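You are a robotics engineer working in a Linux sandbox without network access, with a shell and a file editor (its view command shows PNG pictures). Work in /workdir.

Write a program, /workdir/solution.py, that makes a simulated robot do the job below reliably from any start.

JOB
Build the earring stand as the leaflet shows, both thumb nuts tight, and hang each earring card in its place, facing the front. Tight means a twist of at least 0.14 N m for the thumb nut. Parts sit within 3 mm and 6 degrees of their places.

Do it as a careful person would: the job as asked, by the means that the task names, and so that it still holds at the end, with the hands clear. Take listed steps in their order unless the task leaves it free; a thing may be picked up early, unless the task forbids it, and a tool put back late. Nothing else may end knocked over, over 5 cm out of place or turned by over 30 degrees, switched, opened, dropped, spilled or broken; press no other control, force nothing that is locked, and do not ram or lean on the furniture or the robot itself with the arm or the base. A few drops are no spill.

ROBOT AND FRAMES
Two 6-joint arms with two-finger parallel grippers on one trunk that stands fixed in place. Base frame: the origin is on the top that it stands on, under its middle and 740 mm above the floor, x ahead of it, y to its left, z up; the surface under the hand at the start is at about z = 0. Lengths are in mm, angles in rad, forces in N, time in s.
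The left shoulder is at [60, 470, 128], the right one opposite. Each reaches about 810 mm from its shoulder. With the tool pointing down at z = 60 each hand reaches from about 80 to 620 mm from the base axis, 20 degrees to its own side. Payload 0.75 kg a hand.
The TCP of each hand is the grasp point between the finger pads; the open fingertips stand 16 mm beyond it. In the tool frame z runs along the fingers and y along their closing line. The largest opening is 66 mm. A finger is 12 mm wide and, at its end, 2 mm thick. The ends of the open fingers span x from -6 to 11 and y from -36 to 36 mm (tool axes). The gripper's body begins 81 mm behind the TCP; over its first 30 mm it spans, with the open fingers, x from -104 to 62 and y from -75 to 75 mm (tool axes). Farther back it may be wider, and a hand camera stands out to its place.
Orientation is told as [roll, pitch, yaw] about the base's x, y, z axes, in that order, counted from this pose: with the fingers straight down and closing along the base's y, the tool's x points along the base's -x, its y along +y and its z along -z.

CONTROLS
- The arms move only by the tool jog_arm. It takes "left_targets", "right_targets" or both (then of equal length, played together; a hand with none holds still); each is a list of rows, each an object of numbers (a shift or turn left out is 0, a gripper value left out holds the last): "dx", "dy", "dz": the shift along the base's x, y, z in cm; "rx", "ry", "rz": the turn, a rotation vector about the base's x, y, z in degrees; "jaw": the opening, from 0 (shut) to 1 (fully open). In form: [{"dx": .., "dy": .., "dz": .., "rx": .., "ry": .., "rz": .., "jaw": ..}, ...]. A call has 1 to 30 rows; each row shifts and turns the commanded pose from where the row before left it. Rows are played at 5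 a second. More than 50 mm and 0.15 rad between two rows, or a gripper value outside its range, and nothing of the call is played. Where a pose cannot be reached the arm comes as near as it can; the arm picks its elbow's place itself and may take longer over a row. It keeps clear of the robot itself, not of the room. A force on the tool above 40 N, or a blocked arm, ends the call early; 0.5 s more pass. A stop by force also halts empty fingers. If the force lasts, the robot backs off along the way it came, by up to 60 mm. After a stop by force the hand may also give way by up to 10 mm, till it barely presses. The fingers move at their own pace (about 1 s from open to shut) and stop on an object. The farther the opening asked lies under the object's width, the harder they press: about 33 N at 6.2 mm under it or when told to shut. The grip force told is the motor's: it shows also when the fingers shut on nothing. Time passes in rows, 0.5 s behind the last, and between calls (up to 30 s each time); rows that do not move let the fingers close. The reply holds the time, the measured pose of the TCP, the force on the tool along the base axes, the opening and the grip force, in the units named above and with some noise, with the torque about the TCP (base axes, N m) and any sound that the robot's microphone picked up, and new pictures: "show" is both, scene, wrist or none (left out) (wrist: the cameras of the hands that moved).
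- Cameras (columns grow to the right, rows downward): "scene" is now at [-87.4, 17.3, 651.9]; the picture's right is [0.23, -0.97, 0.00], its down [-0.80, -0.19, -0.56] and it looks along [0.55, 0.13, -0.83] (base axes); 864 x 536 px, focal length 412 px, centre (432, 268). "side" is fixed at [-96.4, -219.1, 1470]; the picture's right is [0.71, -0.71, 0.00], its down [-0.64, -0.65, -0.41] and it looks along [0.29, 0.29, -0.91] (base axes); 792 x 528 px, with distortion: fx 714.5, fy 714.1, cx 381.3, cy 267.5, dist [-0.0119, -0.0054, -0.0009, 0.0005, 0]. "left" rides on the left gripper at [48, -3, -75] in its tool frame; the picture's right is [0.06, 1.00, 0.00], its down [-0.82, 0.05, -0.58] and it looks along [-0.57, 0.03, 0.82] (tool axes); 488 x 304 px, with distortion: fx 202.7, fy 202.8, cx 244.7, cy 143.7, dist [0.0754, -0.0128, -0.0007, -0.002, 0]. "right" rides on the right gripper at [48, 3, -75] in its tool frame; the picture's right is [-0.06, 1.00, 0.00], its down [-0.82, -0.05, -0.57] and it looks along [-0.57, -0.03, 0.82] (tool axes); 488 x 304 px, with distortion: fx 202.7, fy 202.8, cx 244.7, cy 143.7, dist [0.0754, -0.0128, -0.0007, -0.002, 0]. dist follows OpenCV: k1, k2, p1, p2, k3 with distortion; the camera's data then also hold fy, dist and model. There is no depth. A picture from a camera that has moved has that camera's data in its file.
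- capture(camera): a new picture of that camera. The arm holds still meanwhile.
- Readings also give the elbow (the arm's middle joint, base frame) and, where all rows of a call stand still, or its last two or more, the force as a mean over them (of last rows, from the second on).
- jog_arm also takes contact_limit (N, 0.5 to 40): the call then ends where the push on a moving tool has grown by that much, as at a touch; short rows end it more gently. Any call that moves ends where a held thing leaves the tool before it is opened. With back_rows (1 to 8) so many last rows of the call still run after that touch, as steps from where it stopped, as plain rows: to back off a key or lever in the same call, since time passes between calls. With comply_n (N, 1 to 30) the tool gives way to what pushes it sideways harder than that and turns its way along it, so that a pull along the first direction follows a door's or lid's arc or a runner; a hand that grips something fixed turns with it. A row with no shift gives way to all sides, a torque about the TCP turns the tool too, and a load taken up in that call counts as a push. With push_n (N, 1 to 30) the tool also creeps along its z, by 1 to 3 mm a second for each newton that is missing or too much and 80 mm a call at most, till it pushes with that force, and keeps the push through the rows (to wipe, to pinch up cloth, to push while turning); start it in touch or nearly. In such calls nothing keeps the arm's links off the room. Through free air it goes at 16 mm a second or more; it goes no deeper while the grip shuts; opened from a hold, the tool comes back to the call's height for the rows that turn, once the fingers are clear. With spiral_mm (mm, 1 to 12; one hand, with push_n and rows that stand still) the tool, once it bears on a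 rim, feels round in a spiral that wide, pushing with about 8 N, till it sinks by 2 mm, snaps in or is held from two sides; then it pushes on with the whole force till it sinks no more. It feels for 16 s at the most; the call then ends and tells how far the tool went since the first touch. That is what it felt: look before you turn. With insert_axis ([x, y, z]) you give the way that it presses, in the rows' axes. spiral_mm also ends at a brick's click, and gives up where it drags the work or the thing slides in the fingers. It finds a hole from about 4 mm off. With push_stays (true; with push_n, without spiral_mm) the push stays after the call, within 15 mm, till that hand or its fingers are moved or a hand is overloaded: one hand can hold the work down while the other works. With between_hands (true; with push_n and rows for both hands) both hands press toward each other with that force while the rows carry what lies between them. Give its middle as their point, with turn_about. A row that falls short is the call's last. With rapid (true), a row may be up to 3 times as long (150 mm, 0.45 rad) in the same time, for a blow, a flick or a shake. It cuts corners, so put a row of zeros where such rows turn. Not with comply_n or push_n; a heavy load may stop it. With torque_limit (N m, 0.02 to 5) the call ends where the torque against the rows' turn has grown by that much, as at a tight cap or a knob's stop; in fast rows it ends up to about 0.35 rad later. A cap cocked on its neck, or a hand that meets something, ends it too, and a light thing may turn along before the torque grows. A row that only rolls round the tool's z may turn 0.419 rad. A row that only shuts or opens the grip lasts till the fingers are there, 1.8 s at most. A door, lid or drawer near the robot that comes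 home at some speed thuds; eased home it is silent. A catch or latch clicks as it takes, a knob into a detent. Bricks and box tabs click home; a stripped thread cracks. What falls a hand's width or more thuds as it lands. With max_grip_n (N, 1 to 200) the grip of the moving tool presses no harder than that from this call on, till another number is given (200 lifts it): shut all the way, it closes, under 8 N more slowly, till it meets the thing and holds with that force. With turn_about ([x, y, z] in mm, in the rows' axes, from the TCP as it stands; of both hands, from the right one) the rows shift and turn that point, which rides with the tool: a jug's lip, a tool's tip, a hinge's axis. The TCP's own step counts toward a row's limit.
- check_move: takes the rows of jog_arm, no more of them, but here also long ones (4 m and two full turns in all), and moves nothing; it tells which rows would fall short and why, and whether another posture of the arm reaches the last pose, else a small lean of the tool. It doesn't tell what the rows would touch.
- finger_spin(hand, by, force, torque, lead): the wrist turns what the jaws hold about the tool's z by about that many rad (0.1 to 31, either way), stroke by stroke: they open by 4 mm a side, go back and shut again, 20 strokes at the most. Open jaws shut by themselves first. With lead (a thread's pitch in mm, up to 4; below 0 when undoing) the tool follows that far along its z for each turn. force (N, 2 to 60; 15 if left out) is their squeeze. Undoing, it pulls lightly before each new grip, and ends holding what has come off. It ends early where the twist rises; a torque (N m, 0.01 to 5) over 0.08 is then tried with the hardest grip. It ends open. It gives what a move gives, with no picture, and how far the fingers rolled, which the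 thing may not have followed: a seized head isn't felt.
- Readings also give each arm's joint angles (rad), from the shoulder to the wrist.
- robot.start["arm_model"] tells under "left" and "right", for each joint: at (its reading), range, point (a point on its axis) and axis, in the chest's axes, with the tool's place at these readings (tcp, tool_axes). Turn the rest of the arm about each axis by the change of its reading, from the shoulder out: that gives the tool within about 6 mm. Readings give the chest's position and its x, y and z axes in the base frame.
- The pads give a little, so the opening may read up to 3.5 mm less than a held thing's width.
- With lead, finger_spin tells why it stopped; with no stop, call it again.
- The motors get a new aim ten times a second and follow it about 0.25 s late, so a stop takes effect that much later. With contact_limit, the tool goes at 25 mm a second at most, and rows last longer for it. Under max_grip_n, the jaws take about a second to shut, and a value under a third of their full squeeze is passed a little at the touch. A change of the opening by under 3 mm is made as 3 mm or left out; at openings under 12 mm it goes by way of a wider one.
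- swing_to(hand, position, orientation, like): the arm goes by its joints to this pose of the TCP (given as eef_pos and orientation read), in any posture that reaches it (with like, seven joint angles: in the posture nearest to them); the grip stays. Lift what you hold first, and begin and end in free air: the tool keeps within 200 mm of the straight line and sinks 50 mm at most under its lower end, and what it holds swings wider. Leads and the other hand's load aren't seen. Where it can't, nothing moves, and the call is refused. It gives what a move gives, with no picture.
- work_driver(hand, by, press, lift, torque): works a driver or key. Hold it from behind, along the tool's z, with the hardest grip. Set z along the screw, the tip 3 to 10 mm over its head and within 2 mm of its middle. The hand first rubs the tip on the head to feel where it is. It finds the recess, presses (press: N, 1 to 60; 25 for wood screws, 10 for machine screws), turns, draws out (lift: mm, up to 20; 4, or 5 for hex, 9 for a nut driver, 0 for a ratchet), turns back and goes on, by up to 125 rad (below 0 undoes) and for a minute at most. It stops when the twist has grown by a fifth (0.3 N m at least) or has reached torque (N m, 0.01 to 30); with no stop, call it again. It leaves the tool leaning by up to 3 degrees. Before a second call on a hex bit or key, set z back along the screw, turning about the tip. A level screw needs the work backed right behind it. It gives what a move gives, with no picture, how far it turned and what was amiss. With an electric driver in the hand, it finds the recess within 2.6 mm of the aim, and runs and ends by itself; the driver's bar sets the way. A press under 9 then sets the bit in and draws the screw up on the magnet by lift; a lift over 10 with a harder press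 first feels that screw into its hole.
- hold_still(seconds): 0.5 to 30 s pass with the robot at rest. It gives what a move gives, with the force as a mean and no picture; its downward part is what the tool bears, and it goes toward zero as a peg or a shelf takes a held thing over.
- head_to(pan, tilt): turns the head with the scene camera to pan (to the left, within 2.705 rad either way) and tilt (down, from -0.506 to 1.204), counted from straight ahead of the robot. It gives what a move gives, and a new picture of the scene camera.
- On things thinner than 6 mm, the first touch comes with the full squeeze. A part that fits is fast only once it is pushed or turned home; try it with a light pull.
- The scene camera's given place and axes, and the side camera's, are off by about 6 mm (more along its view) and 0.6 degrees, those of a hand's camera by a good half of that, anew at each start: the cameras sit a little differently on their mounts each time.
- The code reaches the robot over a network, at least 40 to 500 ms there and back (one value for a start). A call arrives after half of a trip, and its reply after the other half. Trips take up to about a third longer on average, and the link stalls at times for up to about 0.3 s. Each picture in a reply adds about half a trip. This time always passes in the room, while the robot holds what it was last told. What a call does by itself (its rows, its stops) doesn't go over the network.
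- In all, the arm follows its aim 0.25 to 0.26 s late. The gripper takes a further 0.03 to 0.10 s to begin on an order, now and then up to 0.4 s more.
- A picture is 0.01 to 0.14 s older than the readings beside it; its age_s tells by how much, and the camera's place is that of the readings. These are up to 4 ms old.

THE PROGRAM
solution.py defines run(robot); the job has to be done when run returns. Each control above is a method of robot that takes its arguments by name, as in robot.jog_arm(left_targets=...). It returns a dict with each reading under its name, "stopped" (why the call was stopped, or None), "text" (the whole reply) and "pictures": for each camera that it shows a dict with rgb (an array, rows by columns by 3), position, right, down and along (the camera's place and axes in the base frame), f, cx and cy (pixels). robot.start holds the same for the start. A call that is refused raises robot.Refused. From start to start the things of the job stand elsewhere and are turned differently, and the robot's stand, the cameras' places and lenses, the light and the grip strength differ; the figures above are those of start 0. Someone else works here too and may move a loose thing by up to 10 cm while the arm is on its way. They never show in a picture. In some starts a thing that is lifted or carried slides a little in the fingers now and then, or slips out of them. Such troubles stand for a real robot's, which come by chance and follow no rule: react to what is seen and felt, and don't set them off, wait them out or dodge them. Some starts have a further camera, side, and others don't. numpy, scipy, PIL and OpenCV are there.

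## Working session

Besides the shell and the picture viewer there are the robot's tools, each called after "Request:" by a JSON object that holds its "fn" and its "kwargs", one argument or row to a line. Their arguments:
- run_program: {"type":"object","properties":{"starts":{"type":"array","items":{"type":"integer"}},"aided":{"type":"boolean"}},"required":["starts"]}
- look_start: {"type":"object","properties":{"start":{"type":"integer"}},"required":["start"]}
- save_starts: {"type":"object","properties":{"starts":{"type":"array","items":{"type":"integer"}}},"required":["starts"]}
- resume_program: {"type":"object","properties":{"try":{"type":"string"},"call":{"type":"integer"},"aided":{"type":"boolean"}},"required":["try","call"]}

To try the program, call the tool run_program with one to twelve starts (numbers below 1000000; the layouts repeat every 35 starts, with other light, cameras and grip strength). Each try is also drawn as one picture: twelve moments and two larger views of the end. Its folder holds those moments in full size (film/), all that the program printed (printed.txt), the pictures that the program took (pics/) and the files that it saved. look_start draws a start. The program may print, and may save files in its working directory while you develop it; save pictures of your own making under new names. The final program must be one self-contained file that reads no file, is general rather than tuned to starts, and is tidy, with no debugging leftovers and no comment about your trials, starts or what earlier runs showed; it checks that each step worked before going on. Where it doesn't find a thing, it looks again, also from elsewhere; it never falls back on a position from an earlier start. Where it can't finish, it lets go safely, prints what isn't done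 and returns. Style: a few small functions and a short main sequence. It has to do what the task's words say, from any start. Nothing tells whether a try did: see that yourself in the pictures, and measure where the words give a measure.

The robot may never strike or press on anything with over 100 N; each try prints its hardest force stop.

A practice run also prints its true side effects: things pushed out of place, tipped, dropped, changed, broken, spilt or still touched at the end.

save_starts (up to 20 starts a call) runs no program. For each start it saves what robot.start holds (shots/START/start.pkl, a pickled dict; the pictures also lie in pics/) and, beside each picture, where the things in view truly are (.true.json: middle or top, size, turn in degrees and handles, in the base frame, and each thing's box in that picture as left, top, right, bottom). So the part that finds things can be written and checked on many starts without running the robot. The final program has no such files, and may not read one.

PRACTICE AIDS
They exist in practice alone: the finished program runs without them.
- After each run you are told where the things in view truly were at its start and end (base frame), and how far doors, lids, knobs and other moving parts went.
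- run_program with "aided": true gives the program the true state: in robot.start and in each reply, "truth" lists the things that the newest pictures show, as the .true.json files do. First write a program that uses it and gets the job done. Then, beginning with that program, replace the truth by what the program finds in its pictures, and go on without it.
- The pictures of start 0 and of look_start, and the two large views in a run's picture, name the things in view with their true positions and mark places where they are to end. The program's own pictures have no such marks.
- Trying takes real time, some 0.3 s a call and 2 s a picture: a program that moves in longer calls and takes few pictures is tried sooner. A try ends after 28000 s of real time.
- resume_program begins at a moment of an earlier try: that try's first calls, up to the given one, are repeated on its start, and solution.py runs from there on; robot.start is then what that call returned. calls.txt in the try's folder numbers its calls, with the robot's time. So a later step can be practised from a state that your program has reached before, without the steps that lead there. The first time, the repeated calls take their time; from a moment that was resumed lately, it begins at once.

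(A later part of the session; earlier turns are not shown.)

```bash
cd /workdir; cat src/a_geom.py src/b_parts.py src/c_view.py
```

```text
import cv2
import numpy as np
from numpy.linalg import inv, norm
from scipy.spatial import cKDTree
from scipy.spatial.transform import Rotation


# ---------------------------------------------------------------- poses (4x4, mm)

def pose(at=(0, 0, 0), rpy=(0, 0, 0)):
    m = np.eye(4)
    m[:3, :3] = Rotation.from_euler("xyz", rpy, degrees=True).as_matrix()
    m[:3, 3] = at
    return m


def from_vec(v):
    m = np.eye(4)
    m[:3, :3] = Rotation.from_rotvec(v[3:]).as_matrix()
    m[:3, 3] = v[:3]
    return m


def to_vec(m):
    return np.r_[m[:3, 3], Rotation.from_matrix(m[:3, :3]).as_rotvec()]


def place(m, points):
    return np.asarray(points, float) @ m[:3, :3].T + m[:3, 3]


def adjoint(m):
    """Carries a small motion (shift, turn) from the frame m into its parent frame."""
    r = m[:3, :3]
    return np.block([[r, np.cross(m[:3, 3], r.T).T], [np.zeros((3, 3)), r]])


def spread(mm, deg):
    """Covariance of a small motion with these standard deviations."""
    return np.diag(np.r_[np.broadcast_to(mm, 3), np.radians(np.broadcast_to(deg, 3))] ** 2)


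def moved(cov, m):
    return adjoint(m) @ cov @ adjoint(m).T


def unit(v):
    return v / np.maximum(norm(v, axis=-1, keepdims=True), 1e-9)


# ---------------------------------------------------------------- shapes

class Shape:
    """Flat faces (corners, normal, colour) and edges (two ends, the normals of both sides)."""

    def __init__(self, faces=(), edges=()):
        self.faces, self.edges = list(faces), list(edges)

    def __add__(self, other):
        return Shape(self.faces + other.faces, self.edges + other.edges)

    def at(self, m):
        r = m[:3, :3]
        return Shape([(place(m, p), r @ n, c) for p, n, c in self.faces],
                     [np.r_[place(m, e[:2]), e[2:] @ r.T] for e in self.edges])


def loft(lower, upper, colour):
    """The solid between two flat outlines with matching corners."""
    a, b = np.array(lower, float), np.array(upper, float)
    up = unit(np.cross(a, np.roll(a, -1, 0)).sum(0))
    if up @ (b - a).sum(0) < 0:
        a, b, up = a[::-1], b[::-1], -up
    a2, b2 = np.roll(a, -1, 0), np.roll(b, -1, 0)
    out = unit(np.cross(b2 - a, b - a2))
    faces, edges = [(a, -up, colour), (b, up, colour)], []
    for i, n in enumerate(out):
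        faces.append((np.array([a[i], a2[i], b2[i], b[i]]), n, colour))
        edges += [np.array([a[i], a2[i], n, -up]), np.array([b[i], b2[i], n, up]),
                  np.array([a[i], b[i], n, out[i - 1]])]
    return Shape(faces, edges)


def plate(outline, axis, lo, hi, colour):
    return loft(np.insert(np.array(outline, float), axis, lo, 1),
                np.insert(np.array(outline, float), axis, hi, 1), colour)


def rectangle(x0, x1, y0, y1):
    return [(x0, y0), (x1, y0), (x1, y1), (x0, y1)]


def circle(x, y, r, n=16):
    t = np.arange(n) * 2 * np.pi / n
    return np.c_[x + r * np.cos(t), y + r * np.sin(t)]


def box(x0, x1, y0, y1, z0, z1, colour):
    return plate(rectangle(x0, x1, y0, y1), 2, z0, z1, colour)


def patch(outline, z, colour):
    """A hole or mark in a level face."""
    p, up = np.insert(np.array(outline, float), 2, z + 0.05, 1), np.array([0, 0, 1.])
    return Shape([(p, up, colour)], [np.array([a, b, up, 0 * up]) for a, b in zip(p, np.roll(p, -1, 0))])


# ---------------------------------------------------------------- the parts (mm)
# Stand frame: x to the right and y to the back as seen from the front, z up from the table.

NEAR = 12
TABLE, WALNUT, BIRCH, STEEL = (200, 170, 110), (100, 72, 62), (200, 165, 105), (150, 150, 150)
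HOLE, RUBBER, MASK, BRASS = (30, 22, 18), (35, 35, 35), (4, 4, 4), (200, 160, 50)
SHADE, PAPER, MIRROR = (90, 68, 40), (235, 235, 235), (190, 155, 80)
CARD_COLOURS = {"black": (35, 35, 40), "cream": (200, 195, 165), "teal": (20, 135, 140), "pink": (215, 130, 165)}
TOP, SIDE_X, STUD_Y, STUD_TOP, FOOT = 16, 85, -72, 33, 8
NOTCHES = [(-24, 62), (14, 90), (52, 118), (78, 146)]  # (y, height) on a side: three rails, the sign


def notch(at, level, half, depth, chamfer):
    c = np.sign(depth) * chamfer
    return [(at - half - chamfer, level), (at - half, level + c), (at - half, level + depth),
            (at + half, level + depth), (at + half, level + c), (at + half + chamfer, level)]


def base_shape():
    shape = box(-104, 104, -90, 90, 0, TOP, WALNUT)
    for x in (-SIDE_X, SIDE_X):
        shape += patch(rectangle(x - 3.45, x + 3.45, 23.5, 64.5), TOP, HOLE)
        shape += plate(circle(x, STUD_Y, 2.55), 2, TOP, STUD_TOP, STEEL)
    return shape


def side_shape():
    outline = [(-56, 0)]
    for y, z in NOTCHES:
        outline += [(y - 12 if z < 140 else 68, z), *notch(y, z, 1.87, -8, 0.8), (min(y + 12, 87), z)]
    outline += [(87, 0), (64, 0), (64, -10), (24, -10), (24, 0)]
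    return (plate(outline, 0, -3, 3, BIRCH) + box(-11, 11, -83, -50, 0, FOOT, BIRCH)
            + patch(circle(0, STUD_Y, 3), FOOT, HOLE))


def bar_shape(height, colour):
    outline = [(-98, 0), *notch(-SIDE_X, 0, 3.5, 6, 2.3), *notch(SIDE_X, 0, 3.5, 6, 2.3), (98, 0)]
    return plate(outline + [(98, height), (-98, height)], 1, -1.5, 1.5, colour)


def rack_shape():
    shape = box(-56, 128, -108, 92, 0, 16, BIRCH)
    for y in (-66, 50):
        for x0, x1 in ((26, 34), (38, 60), (64, 86), (90, 112), (116, 124)):
            shape += box(x0, x1, y - 4, y + 4, 16, 29.5, BIRCH)
    return shape


def card_shape(colour):
    """The origin is under the middle of the hook, where the rail's top comes."""
    outline = [(-3.95, -48.4), (-2.35, -48.4), (-2.35, 0), (2.35, 0), (2.35, -6), (4.2, -10), (5.2, -9.5),
               (3.95, -6), (3.95, 1.6), (-3.95, 1.6)]
    return plate(outline, 0, -18, 18, CARD_COLOURS[colour])


def tray_shape():
    shape = box(-78, 78, -80, 80, 0, 18, BIRCH)
    for y in (-56, 0, 56):
        shape += patch(rectangle(-78, 78, y - 2.4, y + 2.4), 18, SHADE)
    return shape


def fingers(width, colour=MASK):
    """Both fingers in the tool frame: all of them as a mask, or their tapered ends to be fitted."""
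    rings = [(-0.9, 9.1, 0.07, 1.3, 15.3), (-17.4, 18.7, 4.7, 22.4, -32), (-26, 27, 7, 28, -56), (-22, 22, 5, 28, -80)]
    shape = Shape()
    for sign in (-1, 1):
        ends = [[(x, sign * (y + width / 2), r[4]) for x, y in rectangle(*r[:4])] for r in rings]
        for lower, upper in zip(ends, ends[1:] if colour == MASK else ends[1:2]):
            shape += loft(lower, upper, colour)
    shape.edges = [e for e in shape.edges if e[:2, 2].max() > 0
                   and not any(p[0] > 15 and abs(p[1]) < width / 2 + 10 for p in e[:2])]
    return shape


BASE, SIDE, RACK = base_shape(), side_shape(), rack_shape()
TRAY, CARDS = tray_shape(), {colour: card_shape(colour) for colour in CARD_COLOURS}
NUT_FAR = plate(circle(0, 0, 10.5, 24), 2, 3.5, 12, BRASS) + patch(circle(0, 0, 2.75), 12, HOLE)
NUT = Shape(plate(circle(0, 0, 11, 24), 2, 4, 12.8, MIRROR).faces) + patch(circle(0, 0, 10.9, 24), 13, MIRROR)
LEAFLET = box(-205, 205, 0, 1.5, 0, 310, PAPER).at(pose(rpy=(-33, 0, 0)))
RAIL, SIGN = bar_shape(20, BIRCH), bar_shape(46, WALNUT)


# ---------------------------------------------------------------- pictures

class View:
    """A picture without lens distortion, in which shapes can be drawn and fitted."""

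    def __init__(self, picture):
        self.focal = np.array([picture["f"], picture.get("fy", picture["f"])])
        self.centre = np.array([picture["cx"], picture["cy"]])
        k = np.diag([*self.focal, 1.])
        k[:2, 2] = self.centre
        self.size = np.array(picture["rgb"].shape[1::-1])
        maps = cv2.initUndistortRectifyMap(k, np.array(picture.get("dist", np.zeros(5)), float), None, k,
                                           tuple(self.size), cv2.CV_32FC1)
        self.rgb = cv2.remap(picture["rgb"], *maps, cv2.INTER_CUBIC, borderMode=cv2.BORDER_REPLICATE)
        self.valid = ((maps[0] > 2) & (maps[0] < self.size[0] - 3) & (maps[1] > 2) & (maps[1] < self.size[1] - 3))
        self.light = self.rgb.astype(np.float32) + 18
        u, _, v = np.linalg.svd(np.c_[picture["right"], picture["down"], picture["along"]])
        self.pose = np.eye(4)
        self.pose[:3, :3], self.pose[:3, 3] = u @ v, picture["position"]

    def pixels(self, points):
        return points[..., :2] / np.maximum(points[..., 2:], 1e-3) * self.focal + self.centre

    def rays(self, uv):
        xy = (np.asarray(uv, float) - self.centre) / self.focal
        return np.concatenate([xy, np.ones_like(xy[..., :1])], -1)

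    def sample(self, image, uv):
        uv = uv.astype(np.float32)
        return cv2.remap(image, uv[..., 0], uv[..., 1], cv2.INTER_LINEAR, borderMode=cv2.BORDER_REPLICATE)

    def lookup(self, image, uv):
        u, v = np.moveaxis(np.clip(np.rint(uv), 0, self.size - 1).astype(int), -1, 0)
        return image[v, u]

    def draw(self, bodies):
        """For (shape, pose in the camera frame) pairs: the face seen in each pixel, and for each
        face its body, its plane (dotted with a ray it gives 1 / depth) and its expected log colour."""
        w, h = self.size
        face, near = np.zeros((h, w), int), np.zeros((h, w), np.float32)
        body, planes, colours = [-1], [np.zeros(3)], [TABLE]
        xs, ys = (np.arange(w) - self.centre[0]) / self.focal[0], (np.arange(h) - self.centre[1]) / self.focal[1]
        for k, (shape, m) in enumerate(bodies):
            for corners, normal, colour in shape.faces:
                n = m[:3, :3] @ normal
                corners = place(m, corners)
                offset = n @ corners[0]
                if offset > -1e-3 or corners[:, 2].max() < NEAR:
                    continue
                uv = self.pixels(clip_near(corners))
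                (x0, y0), (x1, y1) = np.clip([uv.min(0), uv.max(0) + 2], 0, self.size).astype(int)
                if x1 <= x0 or y1 <= y0:
                    continue
                inside = np.zeros((y1 - y0, x1 - x0), np.uint8)
                cv2.fillPoly(inside, [np.rint((uv - (x0, y0)) * 16).astype(np.int32)], 1, shift=4)
                plane = n / offset
                here = plane[0] * xs[x0:x1] + plane[1] * ys[y0:y1, None] + plane[2]
                here = np.minimum(here, 1 / max(corners[:, 2].min(), NEAR))
                front = (inside > 0) & (here > near[y0:y1, x0:x1])
                near[y0:y1, x0:x1][front], face[y0:y1, x0:x1][front] = here[front], len(body)
                body.append(k)
                planes.append(plane)
                colours.append(np.array(colour) * (0.62 + 0.38 * (self.pose[2, :3] @ n)))
        return face, np.array(body), np.array(planes), np.log(np.array(colours) + 18)

    def edge_points(self, shape, m, drawing, step=5.):
        """Points on the shape's visible edges, with their direction in the picture and expected contrast."""
        face, body, planes, colours = drawing
        e = np.array(shape.edges)
        eye = inv(m)[:3, 3] - e[:, 0]
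        front = np.einsum("eij,ej->ei", e[:, 2:], eye) > 0
        crease = (e[:, 2] * e[:, 3]).sum(1) < 0.87
        e = e[front.any(1) & (crease | ~front.all(1))]
        count = np.ceil(norm(e[:, 1] - e[:, 0], axis=1) / 0.5).astype(int)
        which = np.repeat(np.arange(len(e)), count)
        share = np.concatenate([(np.arange(n) + 0.5) / n for n in count])[:, None]
        along = e[which, 1] - e[which, 0]
        points = e[which, 0] + share * along
        q = place(m, points)
        uv = self.pixels(q)
        run = self.pixels(place(m, points + along / count[which, None])) - uv
        seen = (q[:, 2] > NEAR) & self.lookup(self.valid, uv)
        length = np.cumsum(norm(run, axis=1) * seen) // step
        keep = np.flatnonzero(seen & (np.diff(length, prepend=0) > 0))
        points, q, uv, tangent = points[keep], q[keep], uv[keep], unit(run[keep])
        normal = tangent[:, ::-1] * (-1, 1)
        sides = [self.lookup(face, uv + s * 1.6 * normal) for s in (-1, 1)]
        hidden = (planes[self.lookup(face, uv)] * q).sum(1) > 1.02
        hidden &= np.any([(planes[s] * q).sum(1) > 1.02 for s in sides], 0)
        alike = (norm(planes[sides[0]] - planes[sides[1]], axis=1) < 1e-6) & (
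            colours[sides[0]] == colours[sides[1]]).all(1)
        masked = cv2.dilate((colours[:, 0] < np.log(MASK[0] + 18.5))[face].astype(np.uint8), np.ones((7, 7)))
        ok = ~hidden & ~alike & (self.lookup(masked, uv) == 0)
        return points[ok], normal[ok], (colours[sides[1]] - colours[sides[0]])[ok]

    def edge_strength(self, uv, normal, contrast, reach):
        """Across each point, in half pixels: how strongly the picture steps as expected (0 to 1)."""
        across = np.arange(-2 * reach - 1, 2 * reach + 2)[None, :, None] / 2 * normal[:, None]
        tangent = normal[:, None, ::-1] * (1, -1)
        strip = np.mean([self.sample(self.light, uv[:, None] + across + t * tangent) for t in range(-2, 3)], 0)
        step, rise = np.log(strip[:, 2:] / strip[:, :-2]), norm(strip[:, 2:] - strip[:, :-2], axis=2)
        size = norm(step, axis=2)
        agree = np.einsum("nkc,nc->nk", step, unit(contrast)) / np.maximum(size, 1e-6)
        trust = np.where(agree > -0.2, 1, 1 - np.clip(norm(contrast, axis=1, keepdims=True) / 0.5 - 0.3, 0, 0.8))
        left, mid, right = rise[:, :-2], rise[:, 1:-1], rise[:, 2:]
        peak = np.pad((mid >= left) & (mid > right), ((0, 0), (1, 1)))
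        fine = np.pad(0.5 * (left - right) / np.minimum(left - 2 * mid + right, -1e-6), ((0, 0), (1, 1)))
        strength = peak * trust * (trust * size) ** 2 / ((trust * size) ** 2 + 0.07 ** 2)
        return strength, (np.arange(size.shape[1]) + np.clip(fine, -1, 1)) / 2 - reach

    def slopes(self, m, points, normal):
        """Pixels that each point moves across its edge for a small motion of its body."""
        q = place(m, points)
        g = normal * self.focal / q[:, 2:]
        g = np.c_[g, -(g * q[:, :2]).sum(1) / q[:, 2]] @ m[:3, :3]
        return np.c_[g, np.cross(points, g)]


def clip_near(corners):
    if corners[:, 2].min() >= NEAR:
        return corners
    out = []
    for a, b in zip(corners, np.roll(corners, -1, 0)):
        if a[2] >= NEAR:
            out.append(a)
        if (a[2] >= NEAR) != (b[2] >= NEAR):
            out.append(a + (b - a) * (NEAR - a[2]) / (b[2] - a[2]))
    return np.array(out)


def best_motion(strength, where, slopes, cov, offset, search):
    """The small motion that brings most points onto edges; with search, sought over the whole of cov."""
    reach = (strength.shape[1] - 1) / 4
    rows, weight = np.arange(len(slopes)), inv(cov)

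    def polish(x, widths):
        for width in widths:
            fit = strength * np.exp(-0.5 * ((where - (slopes @ x)[:, None]) / width) ** 2)
            k = fit.argmax(1)
            w = fit[rows, k] / (fit[rows, k] + 0.2) * 0.6 / width ** 2
            information = slopes.T @ (slopes * w[:, None])
            x = np.linalg.solve(information + weight, slopes.T @ (w * where[rows, k]) - weight @ offset)
        return fit[rows, k].sum() - (x + offset) @ weight @ (x + offset), x, information, fit[rows, k]

    starts = [np.zeros(6)]
    if search:
        rng, root, grid = np.random.default_rng(0), np.linalg.cholesky(cov), np.arange(strength.shape[1]) / 2
        tries = rng.normal(size=(3000, 6)) * 1.2
        for width, scatter in ((3., 0.4), (1.8, 0.15), (1.2, 0.)):
            kernel = np.exp(-0.5 * ((grid[:, None] - grid) / width) ** 2)
            soft = np.pad(np.tanh(strength @ kernel), ((0, 0), (1, 1))).astype(np.float32)
            soft[:, 1:-1] -= 0.5 * soft[:, 1:-1].mean(1, keepdims=True)
            k = np.clip(np.rint(((tries @ root.T - offset) @ slopes.T + reach) * 2) + 1, 0, soft.shape[1] - 1)
            best = tries[np.argsort((tries ** 2).sum(1) - soft[rows, k.astype(int)].sum(1))[:30]]
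            tries = np.repeat(best, 60, 0) + rng.normal(size=(1800, 6)) * scatter
        starts += list(best[::2] @ root.T - offset)
    return max((polish(x, (2, 1.5, 1, 1, 0.8, 0.8)) for x in starts), key=lambda result: result[0])[1:]


class Fit:
    """Moves a shape from its guessed pose in the camera frame onto the edges in a view.
    cov is the doubt of the guess, in the shape's frame; others are bodies that may hide it."""

    def __init__(self, view, shape, guess, cov, others=(), search=True):
        self.pose, self.cov, self.information = guess, cov, np.zeros((6, 6))
        self.count, self.share = 0, 0.
        for wide in (search, False, False):
            if wide or self.count == 0 or norm(slopes @ x) > 0.7 * np.sqrt(self.count):
                drawing = view.draw([(shape, self.pose), *others])
                points, normal, contrast = view.edge_points(shape, self.pose, drawing)
            self.count = len(points)
            if self.count < 8:
                self.share = 0.
                return
            slopes = view.slopes(self.pose, points, normal)
            doubt = np.sqrt(((slopes @ cov) * slopes).sum(1))
            reach = int(np.clip(3 * np.percentile(doubt, 90), 5, 45)) if wide else 5
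            strength, where = view.edge_strength(view.pixels(place(self.pose, points)), normal, contrast, reach)
            x, self.information, match = best_motion(strength, where, slopes, cov,
                                                     to_vec(inv(guess) @ self.pose), wide)
            self.pose = self.pose @ from_vec(x)
        self.points, self.match, self.share = points, match, match.mean()
        self.cov = inv(self.information + inv(cov))
```

```bash
cd /workdir; cat src/c_wsearch.py src/d_arm.py src/e_world.py
```

```text
def edge_maps(view, others):
    """How strongly the picture brightens near each pixel, for 16 directions; and the same for either sense."""
    level = cv2.GaussianBlur(np.log(view.light), (0, 0), 0.7)
    gx, gy = (cv2.Sobel(level, cv2.CV_32F, *order) / 4 for order in ((1, 0), (0, 1)))
    k = (gx ** 2 + gy ** 2).argmax(2)[..., None]
    gx, gy = (np.take_along_axis(g, k, 2)[..., 0] for g in (gx, gy))
    size = np.hypot(gx, gy) + 1e-6
    strength = size ** 2 / (size ** 2 + 0.12 ** 2) * view.valid * (view.draw(others)[0] == 0)
    maps = []
    for angle in np.arange(16) * np.pi / 8:
        facing = np.clip((gx * np.cos(angle) + gy * np.sin(angle)) / size, 0, 1) ** 8
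        near = cv2.blur(cv2.dilate((strength * facing).astype(np.float32), np.ones((3, 3))), (3, 3))
        maps.append(np.pad(near - 0.8 * cv2.blur(near, (21, 21)), 1))
    maps = np.array(maps)
    return np.concatenate([maps, np.maximum(maps[:8], maps[8:])])


def candidates(view, maps, shape, centre, reach, turns):
    """Poses of a shape that stands within reach of the centre, by how well its edges match; the best first."""
    to_view = inv(view.pose)
    step = 2.4 * place(to_view, centre[:3, 3])[2] / view.focal[0]
    shifts = np.stack(np.meshgrid(*[np.arange(-reach, reach + 1, step)] * 2, [0]), -1).reshape(-1, 3)
    in_view, found = (shifts @ to_view[:3, :3].T).astype(np.float32), []
    for turn in turns:
        m = to_view @ pose(centre[:3, 3], (0, 0, turn)) @ pose(-centre[:3, 3]) @ centre
        points, normal, contrast = view.edge_points(shape, m, view.draw([(shape, m)]), 2.)
        if len(points) < 8:
            continue
        some = np.linspace(0, len(points) - 1, min(len(points), 130)).astype(int)
        rise = contrast[some].mean(1)
        kind = np.rint(np.arctan2(*(normal[some] * np.where(rise < 0, -1, 1)[:, None]).T[::-1]) * 8 / np.pi).astype(int)
        kind = np.where(abs(rise) > 0.45, kind % 16, 16 + kind % 8)
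        for fine in (-8, -4, 0, 4, 8) if len(turns) > 1 else (0,):
            m = pose(centre[:3, 3], (0, 0, turn + fine)) @ pose(-centre[:3, 3]) @ centre
            uv = view.pixels(place(to_view @ m, points[some]).astype(np.float32) + in_view[:, None])
            u, v = np.moveaxis(np.clip(uv + 1.5, 0, view.size + 1).astype(int), -1, 0)
            score = maps[kind, v, u].mean(1)
            found += [(score[k], pose(shifts[k]) @ m) for k in np.argsort(-score)[:40]]
    best = []
    for _, m in sorted(found, key=lambda item: -item[0]):
        if all(norm(to_vec(inv(other) @ m) / (15, 15, 15, 1, 1, 0.3)) > 1 for other in best):
            best.append(m)
            if len(best) == 8:
                break
    return best


def likeness(view, shape, m, others):
    """How well the colours of a shape at this pose, and of the table round it, go with the picture's (-1 to 1)."""
    face, body, _, colours = view.draw([(shape, m), *others])
    own = (body[face] == 0).astype(np.uint8)
    area = (cv2.dilate(own, np.ones((7, 7))) > 0) & (body[face] <= 0) & view.valid
    if area.sum() < 20:
        return 0.
    expected, seen = colours[face[area]], np.log(view.light[area])
    expected, seen = expected - expected.mean(0), seen - seen.mean(0)
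    return (expected * seen).sum() / max(norm(expected) * norm(seen), 1e-6)


def find(view, shape, centre, reach, others, least):
    """The pose of a shape that stands on the table within reach of the centre, or None."""
    best = None
    for m in candidates(view, edge_maps(view, others), shape, pose((*centre, 0)), reach, range(0, 360, 20))[:3]:
        cov = moved(spread(5, 0.6), inv(m) @ view.pose) + spread((3, 3, 0.1), (0.1, 0.1, 2))
        fit = Fit(view, shape, inv(view.pose) @ m, cov, others)
        score = fit.share + likeness(view, shape, fit.pose, others)
        if score > least:
            least, best = score, view.pose @ fit.pose
    return best


# ---------------------------------------------------------------- the arm

DOWN = np.diag([-1., 1, -1, 1])
CAMERA = pose((48, -3, -75)) @ from_vec(np.r_[0, 0, 0, np.radians([-28.06, -26.44, 83.61])])
TIP = pose((-4, 0, -15.3))  # from between the fingertips to the TCP
JOINTS = [0, 1, 3, 4, 5, 6]
BANDS = np.radians([0.2, 0.5, 0.4, 0.1, 0.12, 0.25])  # how far each joint stops short of its aim


class Trouble(Exception):
    """A step did not work."""


class Arm:
    """Moves an arm along paths of joint angles. It learns how far the joints sag and lag, and aims ahead by that."""

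    def __init__(self, robot, hand):
        self.robot, self.hand = robot, hand
        model = robot.start["arm_model"][hand]
        chest = np.array(robot.start["chest position"])
        self.zero, self.range = np.array(model["at"])[JOINTS], np.array(model["range"])[JOINTS]
        self.axes, self.points = unit(np.array(model["axis"])[JOINTS]), np.array(model["point"])[JOINTS] + chest
        self.home = pose(model["tcp"] + chest)
        self.home[:3, :3] = Rotation.from_matrix(np.array(model["tool_axes"]).T).as_matrix()
        self.shoulder = self.points[1]
        self.read(robot.start)
        self.lag = np.r_[np.zeros(6), np.radians([1, 0.5]), BANDS]
        self.doubt = np.diag(np.r_[np.zeros(6), np.radians([0.4, 0.3]), BANDS / 3] ** 2)
        self.restart()

    def chain(self, q):
        """The tool's pose at these joint angles, and how it shifts and turns with each of them."""
        r, t, axes, points = np.eye(3), np.zeros(3), [], []
        for axis, point, angle in zip(self.axes, self.points, q - self.zero):
            axes.append(r @ axis)
            points.append(r @ point + t)
            turn = cv2.Rodrigues(axis * angle)[0]
            r, t = r @ turn, t + r @ (point - turn @ point)
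        m = np.eye(4)
        m[:3, :3], m[:3, 3] = r @ self.home[:3, :3], r @ self.home[:3, 3] + t
        return m, np.c_[np.cross(axes, m[:3, 3] - np.array(points)), axes].T

    def posture(self, tool, q=None):
        """The joint angles for a pose: those nearest to q, or else with the elbow up."""
        if q is None:
            swing = -np.arctan2(*(tool[:3, 3] - self.shoulder)[1::-1])
            q = np.array([swing, 0.3, 1.3, 0, 1.5, swing + turn_about_z(tool @ DOWN)])
        for _ in range(14):
            m, jacobian = self.chain(q)
            step = np.linalg.solve(jacobian, difference(tool, m))
            q = q + step * min(1, 0.5 / max(abs(step).max(), 1e-9))
            if abs(step).max() < 2e-3:
                return np.r_[q[:5], wrap(q[5])]
        raise Trouble("a pose is out of the arm's reach")

    def read(self, reply):
        self.reply, self.width = reply, reply[self.hand + "_grip_width"]
        tool = pose(reply[self.hand + "_eef_pos"], np.degrees(reply[self.hand + "_orientation"])) @ DOWN
        self.q = self.posture(tool, np.array(reply[self.hand + "_joint angles"])[JOINTS])

    def paced(self, waypoints, speed):
        """Joint angles, row by row, that lead through the waypoints, easing in and out."""
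        waypoints = np.array([self.goal, *waypoints])
        places = np.array([self.chain(q)[0][:3, 3] for q in waypoints])
        times = np.maximum(norm(np.diff(places, axis=0), axis=1) / speed, abs(np.diff(waypoints, axis=0)).max(1) / 0.125)
        times = np.r_[0, np.cumsum(times + 1e-6)]
        count = int(np.ceil(times[-1] + min(times[-1], 2)))
        pace = np.minimum(np.minimum(np.arange(count) + 1, count - np.arange(count)), 3)
        return np.array([np.interp(np.cumsum(pace) / pace.sum() * times[-1], times, j) for j in waypoints.T]).T

    def lags(self, q):
        """What each figure of the lag adds to the joints' aim: an offset of the command, sag and friction."""
        tool, jacobian = self.chain(q)
        axes, sag = np.eye(6), np.zeros((6, 2))
        axes[3:, 3:], sag[1, 0], sag[2, 1] = tool[:3, :3], jacobian[2, 1] / 500, jacobian[2, 2] / 300
        return np.c_[np.linalg.solve(jacobian, axes), sag, np.diag(self.way)]

    def restart(self):
        """At first, and after a stop, the arm is aimed about where it is."""
        self.goal, self.way, self.missed = self.q, np.zeros(6), np.zeros(6)
        self.lag[:6], self.doubt[:6], self.doubt[:, :6] = 0, 0, 0
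        self.doubt[:6, :6] = spread(2.5, 0.7)
        self.command = self.chain(self.q + self.lags(self.q) @ self.lag)[0]

    def rows(self, path, nudge=0):
        """The rows that take the arm's goal along a path."""
        rows = []
        for q in path:
            moving = abs(q - self.goal) > 8e-4
            self.goal, self.way = np.where(moving, q, self.goal), np.where(moving, np.sign(q - self.goal), self.way)
            before, self.command = self.command, self.chain(self.goal + self.lags(self.goal) @ self.lag + nudge)[0]
            step = difference(self.command, before)
            parts = int(max(norm(step[:3]) / 49, norm(step[3:]) / 0.148)) + 1
            rows += [row(step / parts) for _ in range(parts)]
        return rows

    def roll(self, angle, rate):
        """The rows that turn the last joint alone to this angle, by rate degrees each."""
        turn = self.chain(self.goal + self.lags(self.goal)[:, 6:] @ self.lag[6:])[1][3:, 5] * (angle - self.goal[5])
        self.command[:3, :3] = Rotation.from_rotvec(turn).as_matrix() @ self.command[:3, :3]
        self.goal, count = np.r_[self.goal[:5], angle], int(norm(turn) / np.radians(rate)) + 1
        return [row(np.r_[0, 0, 0, turn / count]) for _ in range(count)]

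    def relax(self):
        """The rows that leave the arm resting where it is, pulling in no direction."""
        self.goal, self.way = self.q, np.zeros(6)
        return self.rows([self.q])

    def send(self, rows, **options):
        """Plays rows; tells whether they ran to their end."""
        rows = rows + [{}]
        for k in range(0, len(rows), 30):
            self.read(self.robot.jog_arm(**{self.hand + "_targets": rows[k:k + 30]}, **options))
            if self.reply["stopped"]:
                self.restart()
                return False
        return True

    def follow(self, path, jaw=None, pressing=False, nudge=0):
        """Plays a path. When pressing, the aim stays beyond where the tool has come to rest."""
        start, rows = self.q, self.rows(path, nudge) or [{}]
        if jaw is not None:
            rows[len(rows) // 2].update(opening(jaw))
        if not self.send(rows):
            raise Trouble("a move was cut short: " + self.reply["stopped"])
        if not pressing:
            self.missed, h = wrap(self.goal - self.q), self.lags(self.goal)
            noise = np.where(abs(self.q - start) > 0.01, 0.0035, 0.01) + np.maximum(abs(self.missed) - 0.02, 0)
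            gain = self.doubt @ h.T @ inv(h @ self.doubt @ h.T + np.diag(noise ** 2))
            self.lag, self.doubt = self.lag + gain @ (self.missed + nudge), self.doubt - gain @ h @ self.doubt
            self.doubt[:6, :6] += spread(0.15, 0.03)
            self.goal = self.q

    def grip(self, width):
        self.send([opening(width)])

    def twist(self):
        """The torque against a clockwise turn of the fingers."""
        return -self.chain(self.q)[0][:3, 2] @ self.reply[self.hand + "_torque"]


def row(step):
    return dict(zip(("dx", "dy", "dz", "rx", "ry", "rz"), np.r_[step[:3] / 10, np.degrees(step[3:])].tolist()))


def opening(width):
    return {"jaw": min(width / 66, 1.)}


def difference(a, b):
    """The shift and the turn, along the base's axes, that take pose b to pose a."""
    return np.r_[a[:3, 3] - b[:3, 3], Rotation.from_matrix(a[:3, :3] @ b[:3, :3].T).as_rotvec()]


def turn_about_z(m):
    return np.arctan2(m[1, 0], m[0, 0])


def wrap(angle):
    return (angle + np.pi) % (2 * np.pi) - np.pi


def hand_at(tips, yaw=0, pitch=0, roll=0):
    """The tool's pose with the fingertips at a point, pointing down; at yaw 0 its camera is on the -x side."""
    return pose(tips, (roll, pitch, yaw)) @ DOWN @ TIP


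def raised(m, height):
    return pose((0, 0, height)) @ m


# ---------------------------------------------------------------- where things are

class World:
    """A Kalman filter over the errors of the arm's readings, the hand camera's mount and the places of
    the three things that lie flat on the table. Every fit in a hand picture refines all of them."""

    OFFSET, FLEX, SHIFT, MOUNT, PLAY = slice(0, 6), slice(6, 8), slice(8, 11), slice(11, 17), slice(17, 26)
    FLAT = {"stand": slice(26, 29), "rack": slice(29, 32), "tray": slice(32, 35)}
    PLAY_SIZE = np.r_[np.radians([0.1, 0.1, 0.15, 0.4, 0.3, 0.2]), 0.5, 0.5, 0.7]

    def __init__(self, arm):
        self.arm, self.x, self.seen_at = arm, np.zeros(35), arm.q
        self.cov = np.diag(np.r_[np.radians([1.5, 1.5, 2, 2, 3, 3, 0.5, 0.5]), [2] * 3, [3] * 3,
                                 np.radians([0.5] * 3), self.PLAY_SIZE, [1] * 9] ** 2)

    def put(self, name, m, mm, deg):
        s = self.FLAT[name]
        self.x[s] = m[0, 3], m[1, 3], turn_about_z(m)
        self.cov[s], self.cov[:, s] = 0, 0
        self.loosen(name, mm, deg)

    def loosen(self, name, mm, deg):
        self.cov[self.FLAT[name], self.FLAT[name]] += np.diag([mm, mm, np.radians(deg)]) ** 2

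    def error(self, q, x):
        flex = np.r_[0, x[self.FLEX] * (np.sin(q[1]), np.sin(q[1] + q[2]) - 1), 0, 0, 0]
        return x[self.OFFSET] + x[self.PLAY][:6] + flex

    def shift(self, x):
        return pose(x[self.SHIFT] + x[self.PLAY][6:])

    def tool_at(self, q, x=None):
        x = self.x if x is None else x
        return self.shift(x) @ self.arm.chain(q + self.error(q, x))[0]

    def joints(self, tool):
        """What the joints read when the tool truly is at this pose."""
        q = self.arm.posture(inv(self.shift(self.x)) @ tool)
        q -= self.error(q - self.error(q, self.x), self.x)
        if q[2] < 0.36 or (q[:5] < self.arm.range[:5, 0]).any() or (q[:5] > self.arm.range[:5, 1] - 0.02).any():
            raise Trouble("a pose is out of the arm's reach")
        return np.r_[q[:5], wrap(q[5])]

    def where(self, name="tool", x=None):
        x = self.x if x is None else x
        if name == "table":
            return np.eye(4)
        if name in self.FLAT:
            v = x[self.FLAT[name]]
            return from_vec([v[0], v[1], 0, 0, 0, v[2]])
        tool = self.tool_at(self.arm.q, x)
        return tool if name == "tool" else tool @ from_vec(x[self.MOUNT]) @ CAMERA

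    def seen(self, name, x=None):
        return inv(self.where("camera", x)) @ self.where(name, x)

    def forget_play(self):
        keep = np.ones(len(self.x))
        keep[self.PLAY] = 0.97 * np.exp(-abs(self.arm.q - self.seen_at).max() / 0.4)
        self.x, self.cov, self.seen_at = self.x * keep, self.cov * np.outer(keep, keep), self.arm.q
        self.cov[self.PLAY, self.PLAY] += np.diag((1 - keep[self.PLAY] ** 2) * self.PLAY_SIZE ** 2)

    def doubt(self, name):
        guess = self.seen(name)
        h = np.array([to_vec(inv(guess) @ self.seen(name, self.x + d)) for d in np.eye(len(self.x)) * 1e-5]).T * 1e5
        return guess, h, h @ self.cov @ h.T + spread(0.1, 0.04)

    def observe(self, view, name, shape, others, least):
        guess, h, cov = self.doubt(name)
        fit = Fit(view, shape, guess, cov, others)
        if fit.share >= least:
            gain = self.cov @ h.T @ inv(cov)
            self.x = self.x + gain @ to_vec(inv(guess) @ fit.pose)
            self.cov = self.cov - gain @ (cov - fit.cov) @ gain.T
        return fit.share
```

```bash
cd /workdir; cat src/f_cell.py src/g_survey.py src/h_sides.py
```

```text
# ---------------------------------------------------------------- the hand among the parts

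class Part:
    """A thing with its pose in a frame: the stand, the rack, the tray, the table or the tool."""

    def __init__(self, name, shape, frame, at=np.eye(4)):
        self.name, self.shape, self.frame, self.at = name, shape, frame, at
        lines = [edge[:2] for edge in shape.edges]
        for corners, _, _ in shape.faces:
            if len(corners) == 4:
                lines += list(np.linspace(corners[:2], corners[:1:-1], int(norm(corners[2] - corners[1]) / 25) + 1))
        points = np.concatenate([np.linspace(a, b, int(norm(b - a) / 12) + 2) for a, b in lines])
        self.outline = points[np.unique(np.round(points / 4), axis=0, return_index=True)[1]]


class Cell:
    """The left arm, its camera and all the parts."""

    def __init__(self, robot):
        self.robot, self.arm = robot, Arm(robot, "left")
        self.world, self.parts, self.view, self.tray_trail = World(self.arm), [], None, []

    def add(self, *part):
        self.parts.append(Part(*part))
        return self.parts[-1]

    def where(self, part):
        return self.world.where(part.frame) @ part.at

    def within(self, part, frame):
        return inv(self.world.where(frame)) @ self.where(part)

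    def hand_over(self, part, frame):
        part.at, part.frame = self.within(part, frame), frame

    def bodies(self, parts):
        frames = {frame: self.world.seen(frame) for frame in {part.frame for part in parts}}
        return [(fingers(self.arm.width), self.world.seen("tool"))] + [(p.shape, frames[p.frame] @ p.at) for p in parts]

    def look(self, *frames):
        """Takes a hand picture and refines the places of these frames; tells how well each was seen."""
        self.view = View(self.robot.capture(camera="left")["pictures"]["left"])
        self.world.forget_play()
        return [self.observe(frame) for frame in frames]

    def observe(self, frame, least=0.45):
        self.view.pose = self.world.where("camera")
        if frame == "tool":
            return self.world.observe(self.view, frame, fingers(self.arm.width, RUBBER), [], least)
        firm = [part for part in self.parts if part.frame == frame and (frame == "tray" or part.name not in CARDS)]
        shape = sum((part.shape.at(part.at) for part in firm), Shape())
        return self.world.observe(self.view, frame, shape, self.bodies([p for p in self.parts if p not in firm]), least)

    def track(self, frame):
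        """Takes a hand picture in which this frame has to be found, though it may have shifted."""
        self.look()
        world, before, results = self.world, (self.world.x, self.world.cov), []
        for mm, deg in ((1.5, 0.5), (4, 1.5), (10, 5)):
            world.x, world.cov = (array.copy() for array in before)
            world.loosen(frame, mm, deg)
            results.append((self.observe(frame, 0.38) - mm / 200, world.x, world.cov))
            if results[-1][0] > 0.58:
                break
        share, world.x, world.cov = max(results, key=lambda result: result[0])
        if share < 0.38:
            raise Trouble(f"the {frame} is not where it was")

    def seize(self, part, width):
        """Shuts the fingers on a part that is this thick."""
        opened = self.arm.width
        self.arm.grip(0)
        if abs(self.arm.width - width) > 1.5:
            self.arm.grip(opened)
            raise Trouble(f"the {part.name} is not between the fingers")
        self.hand_over(part, "tool")

    def release(self, part, width, frame, at):
        self.arm.grip(width)
        part.frame, part.at = frame, at

    def locate(self, part, cov, least=0.45, guesses=()):
        """Refines a part's pose within its frame from the last picture; if it fits badly, further guesses are tried."""
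        frame, self.view.pose = self.world.seen(part.frame), self.world.where("camera")
        others = self.bodies([p for p in self.parts if p is not part])
        best = Fit(self.view, part.shape, frame @ part.at, cov, others)
        for guess in guesses if best.share < 0.55 else ():
            fit = Fit(self.view, part.shape, frame @ guess, cov, others)
            best = fit if fit.share > best.share + 0.04 else best
        if best.share >= least:
            part.at = inv(frame) @ best.pose
        return best.share >= least

    def locate_held(self, part, least=0.4):
        """A held part can slide and swivel between the pads."""
        slips = [inv(TIP) @ pose((0, 0, out), (0, swivel, 0)) @ TIP @ part.at
                 for out in (0, 5) for swivel in (0, 7, -7, 14, -14, 22, -22)]
        return self.locate(part, moved(spread((2, 0.4, 2), (1, 2.5, 0.7)), inv(part.at) @ inv(TIP)), least, slips[1:])

    def straight(self, target, end):
        """Poses along the straight way from the arm's goal to a target with the joint angles end."""
        start, here = self.arm.goal, self.world.tool_at(self.arm.goal)[:3, 3]
        count = int(max(norm(target[:3, 3] - here) / 20, abs(end - start).max() / 0.2)) + 1
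        poses = []
        for share in np.linspace(0, 1, count + 1):
            poses.append(self.world.tool_at(start + share * (end - start)))
            poses[-1][:3, 3] = here + share * (target[:3, 3] - here)
        return poses

    def leaning(self, tool):
        """The pose itself or, where it is out of reach, with the fingers leant outward; and its joint angles."""
        tips = tool @ inv(TIP)
        axis = unit(np.cross(tips[:3, 3] - self.arm.shoulder, (0, 0, 1)))
        for lean in np.radians(np.arange(0, 40, 3)):
            leant = from_vec(np.r_[0, 0, 0, axis * lean]) @ tips
            leant[:3, 3] = tips[:3, 3]
            try:
                return leant @ TIP, self.world.joints(leant @ TIP)
            except Trouble:
                continue
        raise Trouble("a pose is out of the arm's reach")

    def play(self, poses, speed, **options):
        path = np.array([self.arm.goal] + [self.leaning(m)[1] for m in poses])
        path[:, 5] = np.clip(np.unwrap(path[:, 5]), *(self.arm.range[5] * 0.997))
        self.arm.follow(self.arm.paced(path[1:], speed), **options)

    def go(self, *targets, speed=15, **options):
        """Short straight moves through the targets."""
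        poses = [self.world.tool_at(self.arm.goal)]
        for target in targets:
            start, step = poses[-1], to_vec(inv(poses[-1]) @ target)
            count = int(max(norm(step[:3]) / 20, norm(step[3:]) / 0.2)) + 1
            poses += [start @ from_vec(step * (k + 1) / count) for k in range(count)]
        self.play(poses[1:], speed, **options)

    def settle(self, target, mm, tries=3):
        """Goes to the target, and again until the tool rests within mm of it."""
        nudge = 0
        for _ in range(tries):
            self.go(target, nudge=nudge)
            if norm(difference(target, self.world.where())[:3] * (1, 1, 0.6)) < mm:
                return
            nudge = nudge + np.clip(0.4 * self.arm.missed, -0.003, 0.003)
        if self.world.where()[2, 3] > target[2, 3] + 8:
            raise Trouble("the hand is blocked")

    def hand_columns(self, width):
        """The underside of the hand and its load, as points in the tool frame with a radius each."""
        columns = [(52, 0, -62, 28), (-76, 0, -81, 38), (0, 0, -81, 40)]
        for s in (-1, 1):
            columns += [(4, s * width / 2, 15, 8), (0, s * (width / 2 + 8), -8, 16), (0, s * (width / 2 + 14), -32, 22),
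                        (0, s * (width / 2 + 17), -56, 28), (0, s * 50, -81, 35)]
        load = [np.c_[place(p.at, p.outline), np.zeros(len(p.outline))] for p in self.parts if p.frame == "tool"]
        return np.concatenate([columns, *load])

    def obstacles(self, but=()):
        points = np.concatenate([place(self.where(p), p.outline) for p in self.parts if p.frame != "tool" and p not in but])
        return points, cKDTree(points[:, :2])

    def lift_needed(self, tool, columns, obstacles, margin):
        """How far the tool must rise to pass over everything within the margin."""
        points, tree = obstacles
        under = place(tool, columns[:, :3])
        near = tree.query_ball_point(under[:, :2], columns[:, 3] + margin)
        return max(points[k, 2].max(initial=0) - z for k, z in zip(near, under[:, 2]))

    def travel(self, target, jaw=None, **options):
        """Goes to the target over everything that stands in the way: straight up, across, straight down."""
        poses = self.straight(*self.leaning(target))
        columns, obstacles = self.hand_columns(max(self.arm.width, jaw or 0)), self.obstacles()
        need = np.array([m[2, 3] + max(self.lift_needed(m, columns, obstacles, 20) + 18, 0) for m in poses])
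        need = np.maximum(need, np.maximum(np.r_[need[1:], 0], np.r_[0, need[:-1]]))
        need = np.minimum(np.maximum.accumulate(need), np.maximum.accumulate(need[::-1])[::-1])
        up, down = ([raised(poses[k], z) for z in np.arange(0, need[k] - poses[k][2, 3], 25)] for k in (0, -1))
        across = [raised(m, z - m[2, 3]) for m, z in zip(poses, need)]
        self.play(up[1:] + across + down[::-1], 38, jaw=jaw, **options)

    def awkwardness(self, tool, width, but=()):
        """A mark for a pose: the lean that it needs, a wrist near its limit and a lack of room count against it."""
        try:
            leant, q = self.leaning(tool)
        except Trouble:
            return 100
        columns, obstacles = self.hand_columns(width), self.obstacles(but)
        cramped = sum(self.lift_needed(leant, columns, obstacles, margin) > 0 for margin in (-4, 0, 3, 6, 10, 15))
        strained = 12 * max(0.65 - q[2], 0) + 40 * max(abs(q[5]) - 2.8, 0) + abs(q[5]) / 9
        return np.degrees(norm(difference(leant, tool)[3:])) + 3 * cramped + strained

    def carrying(self, part, target):
        """The tool's pose that puts the held part at the target."""
        return target @ inv(part.at)


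# ---------------------------------------------------------------- finding things

TRAY_ROWS = [("black", "cream", "teal"), ("cream", "pink", "black"), ("black", "teal", "pink")]
WORK_MIDDLE, WORK_REACH = np.array([310, 220]), 330


def tray_slot(column, row):
    return pose((56 * (column - 1), 56 * (row - 1), 6), (-4, 0, 0)) @ pose((0, 3.15, 48.4))


def list_parts(cell):
    cell.add("base", BASE, "stand")
    cell.add("rack", RACK, "rack")
    cell.add("tray", TRAY, "tray")
    for x in (0, -40):
        cell.add("side", SIDE, "rack", pose((x, -2, 16)))
    for x in (114, 88, 62):
        cell.add("rail", RAIL, "rack", pose((x, -8, 22), (0, 0, 90)))
    cell.add("sign", SIGN, "rack", pose((36, -8, 22), (0, 0, 90)))
    for row, colours in enumerate(TRAY_ROWS):
        for column, colour in enumerate(colours):
            cell.add(colour, CARDS[colour], "tray", tray_slot(column, row))


def clear_view(arm, position):
    """Takes a hand up and out of the head camera's way."""
    arm.follow(arm.paced([arm.q - (0, 0.15, 0, 0, -0.15, 0), arm.posture(pose(position) @ DOWN)], 38), jaw=66)


def head_view(cell, pan=0.35):
    reply = cell.robot.head_to(pan=pan, tilt=0.98)
    cell.arm.read(reply)
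    return View(reply["pictures"]["scene"])


def shape_of(cell, frame):
    return sum((part.shape.at(part.at) for part in cell.parts if part.frame == frame), Shape())


def seen_from(cell, view, but=None):
    return [(p.shape, inv(view.pose) @ cell.where(p)) for p in cell.parts if p.frame != but]


def find_nuts(cell, view, centre, reach):
    maps = edge_maps(view, seen_from(cell, view))
    return candidates(view, maps, NUT_FAR, pose((*centre, 0)), reach, [0])


def looking_at(point, distance, azimuth, elevation):
    """The tool's pose from which the hand camera has a point in the free part of its picture."""
    ray = pose(rpy=(0, elevation, azimuth))[:3, 0]
    tool = pose(rpy=(0, elevation - 75, azimuth)) @ DOWN
    return pose(point - ray * distance - tool[:3, :3] @ CAMERA[:3, 3]) @ tool


def survey(cell):
    list_parts(cell)
    clear_view(Arm(cell.robot, "right"), (330, -450, 240))
    clear_view(cell.arm, (200, 640, 270))
    view = head_view(cell)
    for frame, centre in (("stand", (320, 200)), ("rack", (350, 470)), ("tray", (400, 0))):
        m = find(view, shape_of(cell, frame), centre, 190, [], 1.0)
        if m is None:
            raise Trouble(f"the {frame} is not to be seen")
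        cell.world.put(frame, m, 8, 1.5)
    for m in find_nuts(cell, view, (270, 60), 180)[:2]:
        cell.add("nut", NUT, "table", m)
    m = candidates(view, edge_maps(view, seen_from(cell, view)), LEAFLET, pose((500, 200, 0), (0, 0, -90)), 130, [0])[0]
    cell.add("leaflet", LEAFLET, "table", view.pose @ Fit(view, LEAFLET, inv(view.pose) @ m, spread((10, 15, 2), (5, 0.3, 3)), seen_from(cell, view)).pose)
    middle = cell.world.where("stand")[:3, 3]
    for azimuth, jaw, frames in ((0, 66, ("tool", "stand", "rack", "tray")), (50, 35, ("tool", "stand", "rack")),
                                 (-70, 66, ("stand", "tray"))):
        cell.travel(looking_at(middle, 250, azimuth, 72), jaw=jaw)
        cell.look(*frames)


# ---------------------------------------------------------------- the steps

SIDE_GRIP = hand_at((0, -37, 42), 90, -4)


def take_side(cell, side):
    cell.travel(raised(cell.where(side) @ SIDE_GRIP, 32), jaw=32)
    cell.track("rack")
    cell.locate(side, spread(1, 1))
    cell.settle(cell.where(side) @ SIDE_GRIP, 2.5)
    cell.seize(side, 5.2)
    cell.go(raised(cell.world.where(), 25))


def seat_side(cell, side, x):
    def at(dx, dy, height, turn=0):
        target = pose((x + dx, STUD_Y + dy, TOP + height), (0, 0, turn)) @ pose((0, -STUD_Y, 0))
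        return cell.carrying(side, cell.world.where("stand") @ target)

    def height():
        return place(cell.within(side, "stand"), (0, STUD_Y, 0))[2] - TOP

    cell.travel(at(-np.sign(x) * 18, -12, 28))
    for _ in range(8):
        cell.track("stand")
        cell.locate_held(side)
        cell.settle(at(0, 0, 22), 1.2)
        cell.go(at(0, 0, 12), speed=5, pressing=True)
        if height() < 15:
            cell.go(at(0, 0, 5), speed=5, pressing=True)
            if height() > 7:
                cell.go(*[at(0, 0, 5, turn) for turn in (1.5, -1.5, 0)], speed=2, pressing=True)
        if height() < 7:
            cell.go(at(0, 0, -2), speed=5, pressing=True)
            if height() < 2.5:
                break
        cell.go(at(0, 0, 26), at(-np.sign(x) * 18, -12, 28))
    else:
        raise Trouble("a side does not go onto its stud")
    cell.go(at(0, 0, 0), pressing=True)
    cell.release(side, 24, "stand", pose((x, 0, TOP)))
    cell.go(raised(cell.world.where(), 30))
```

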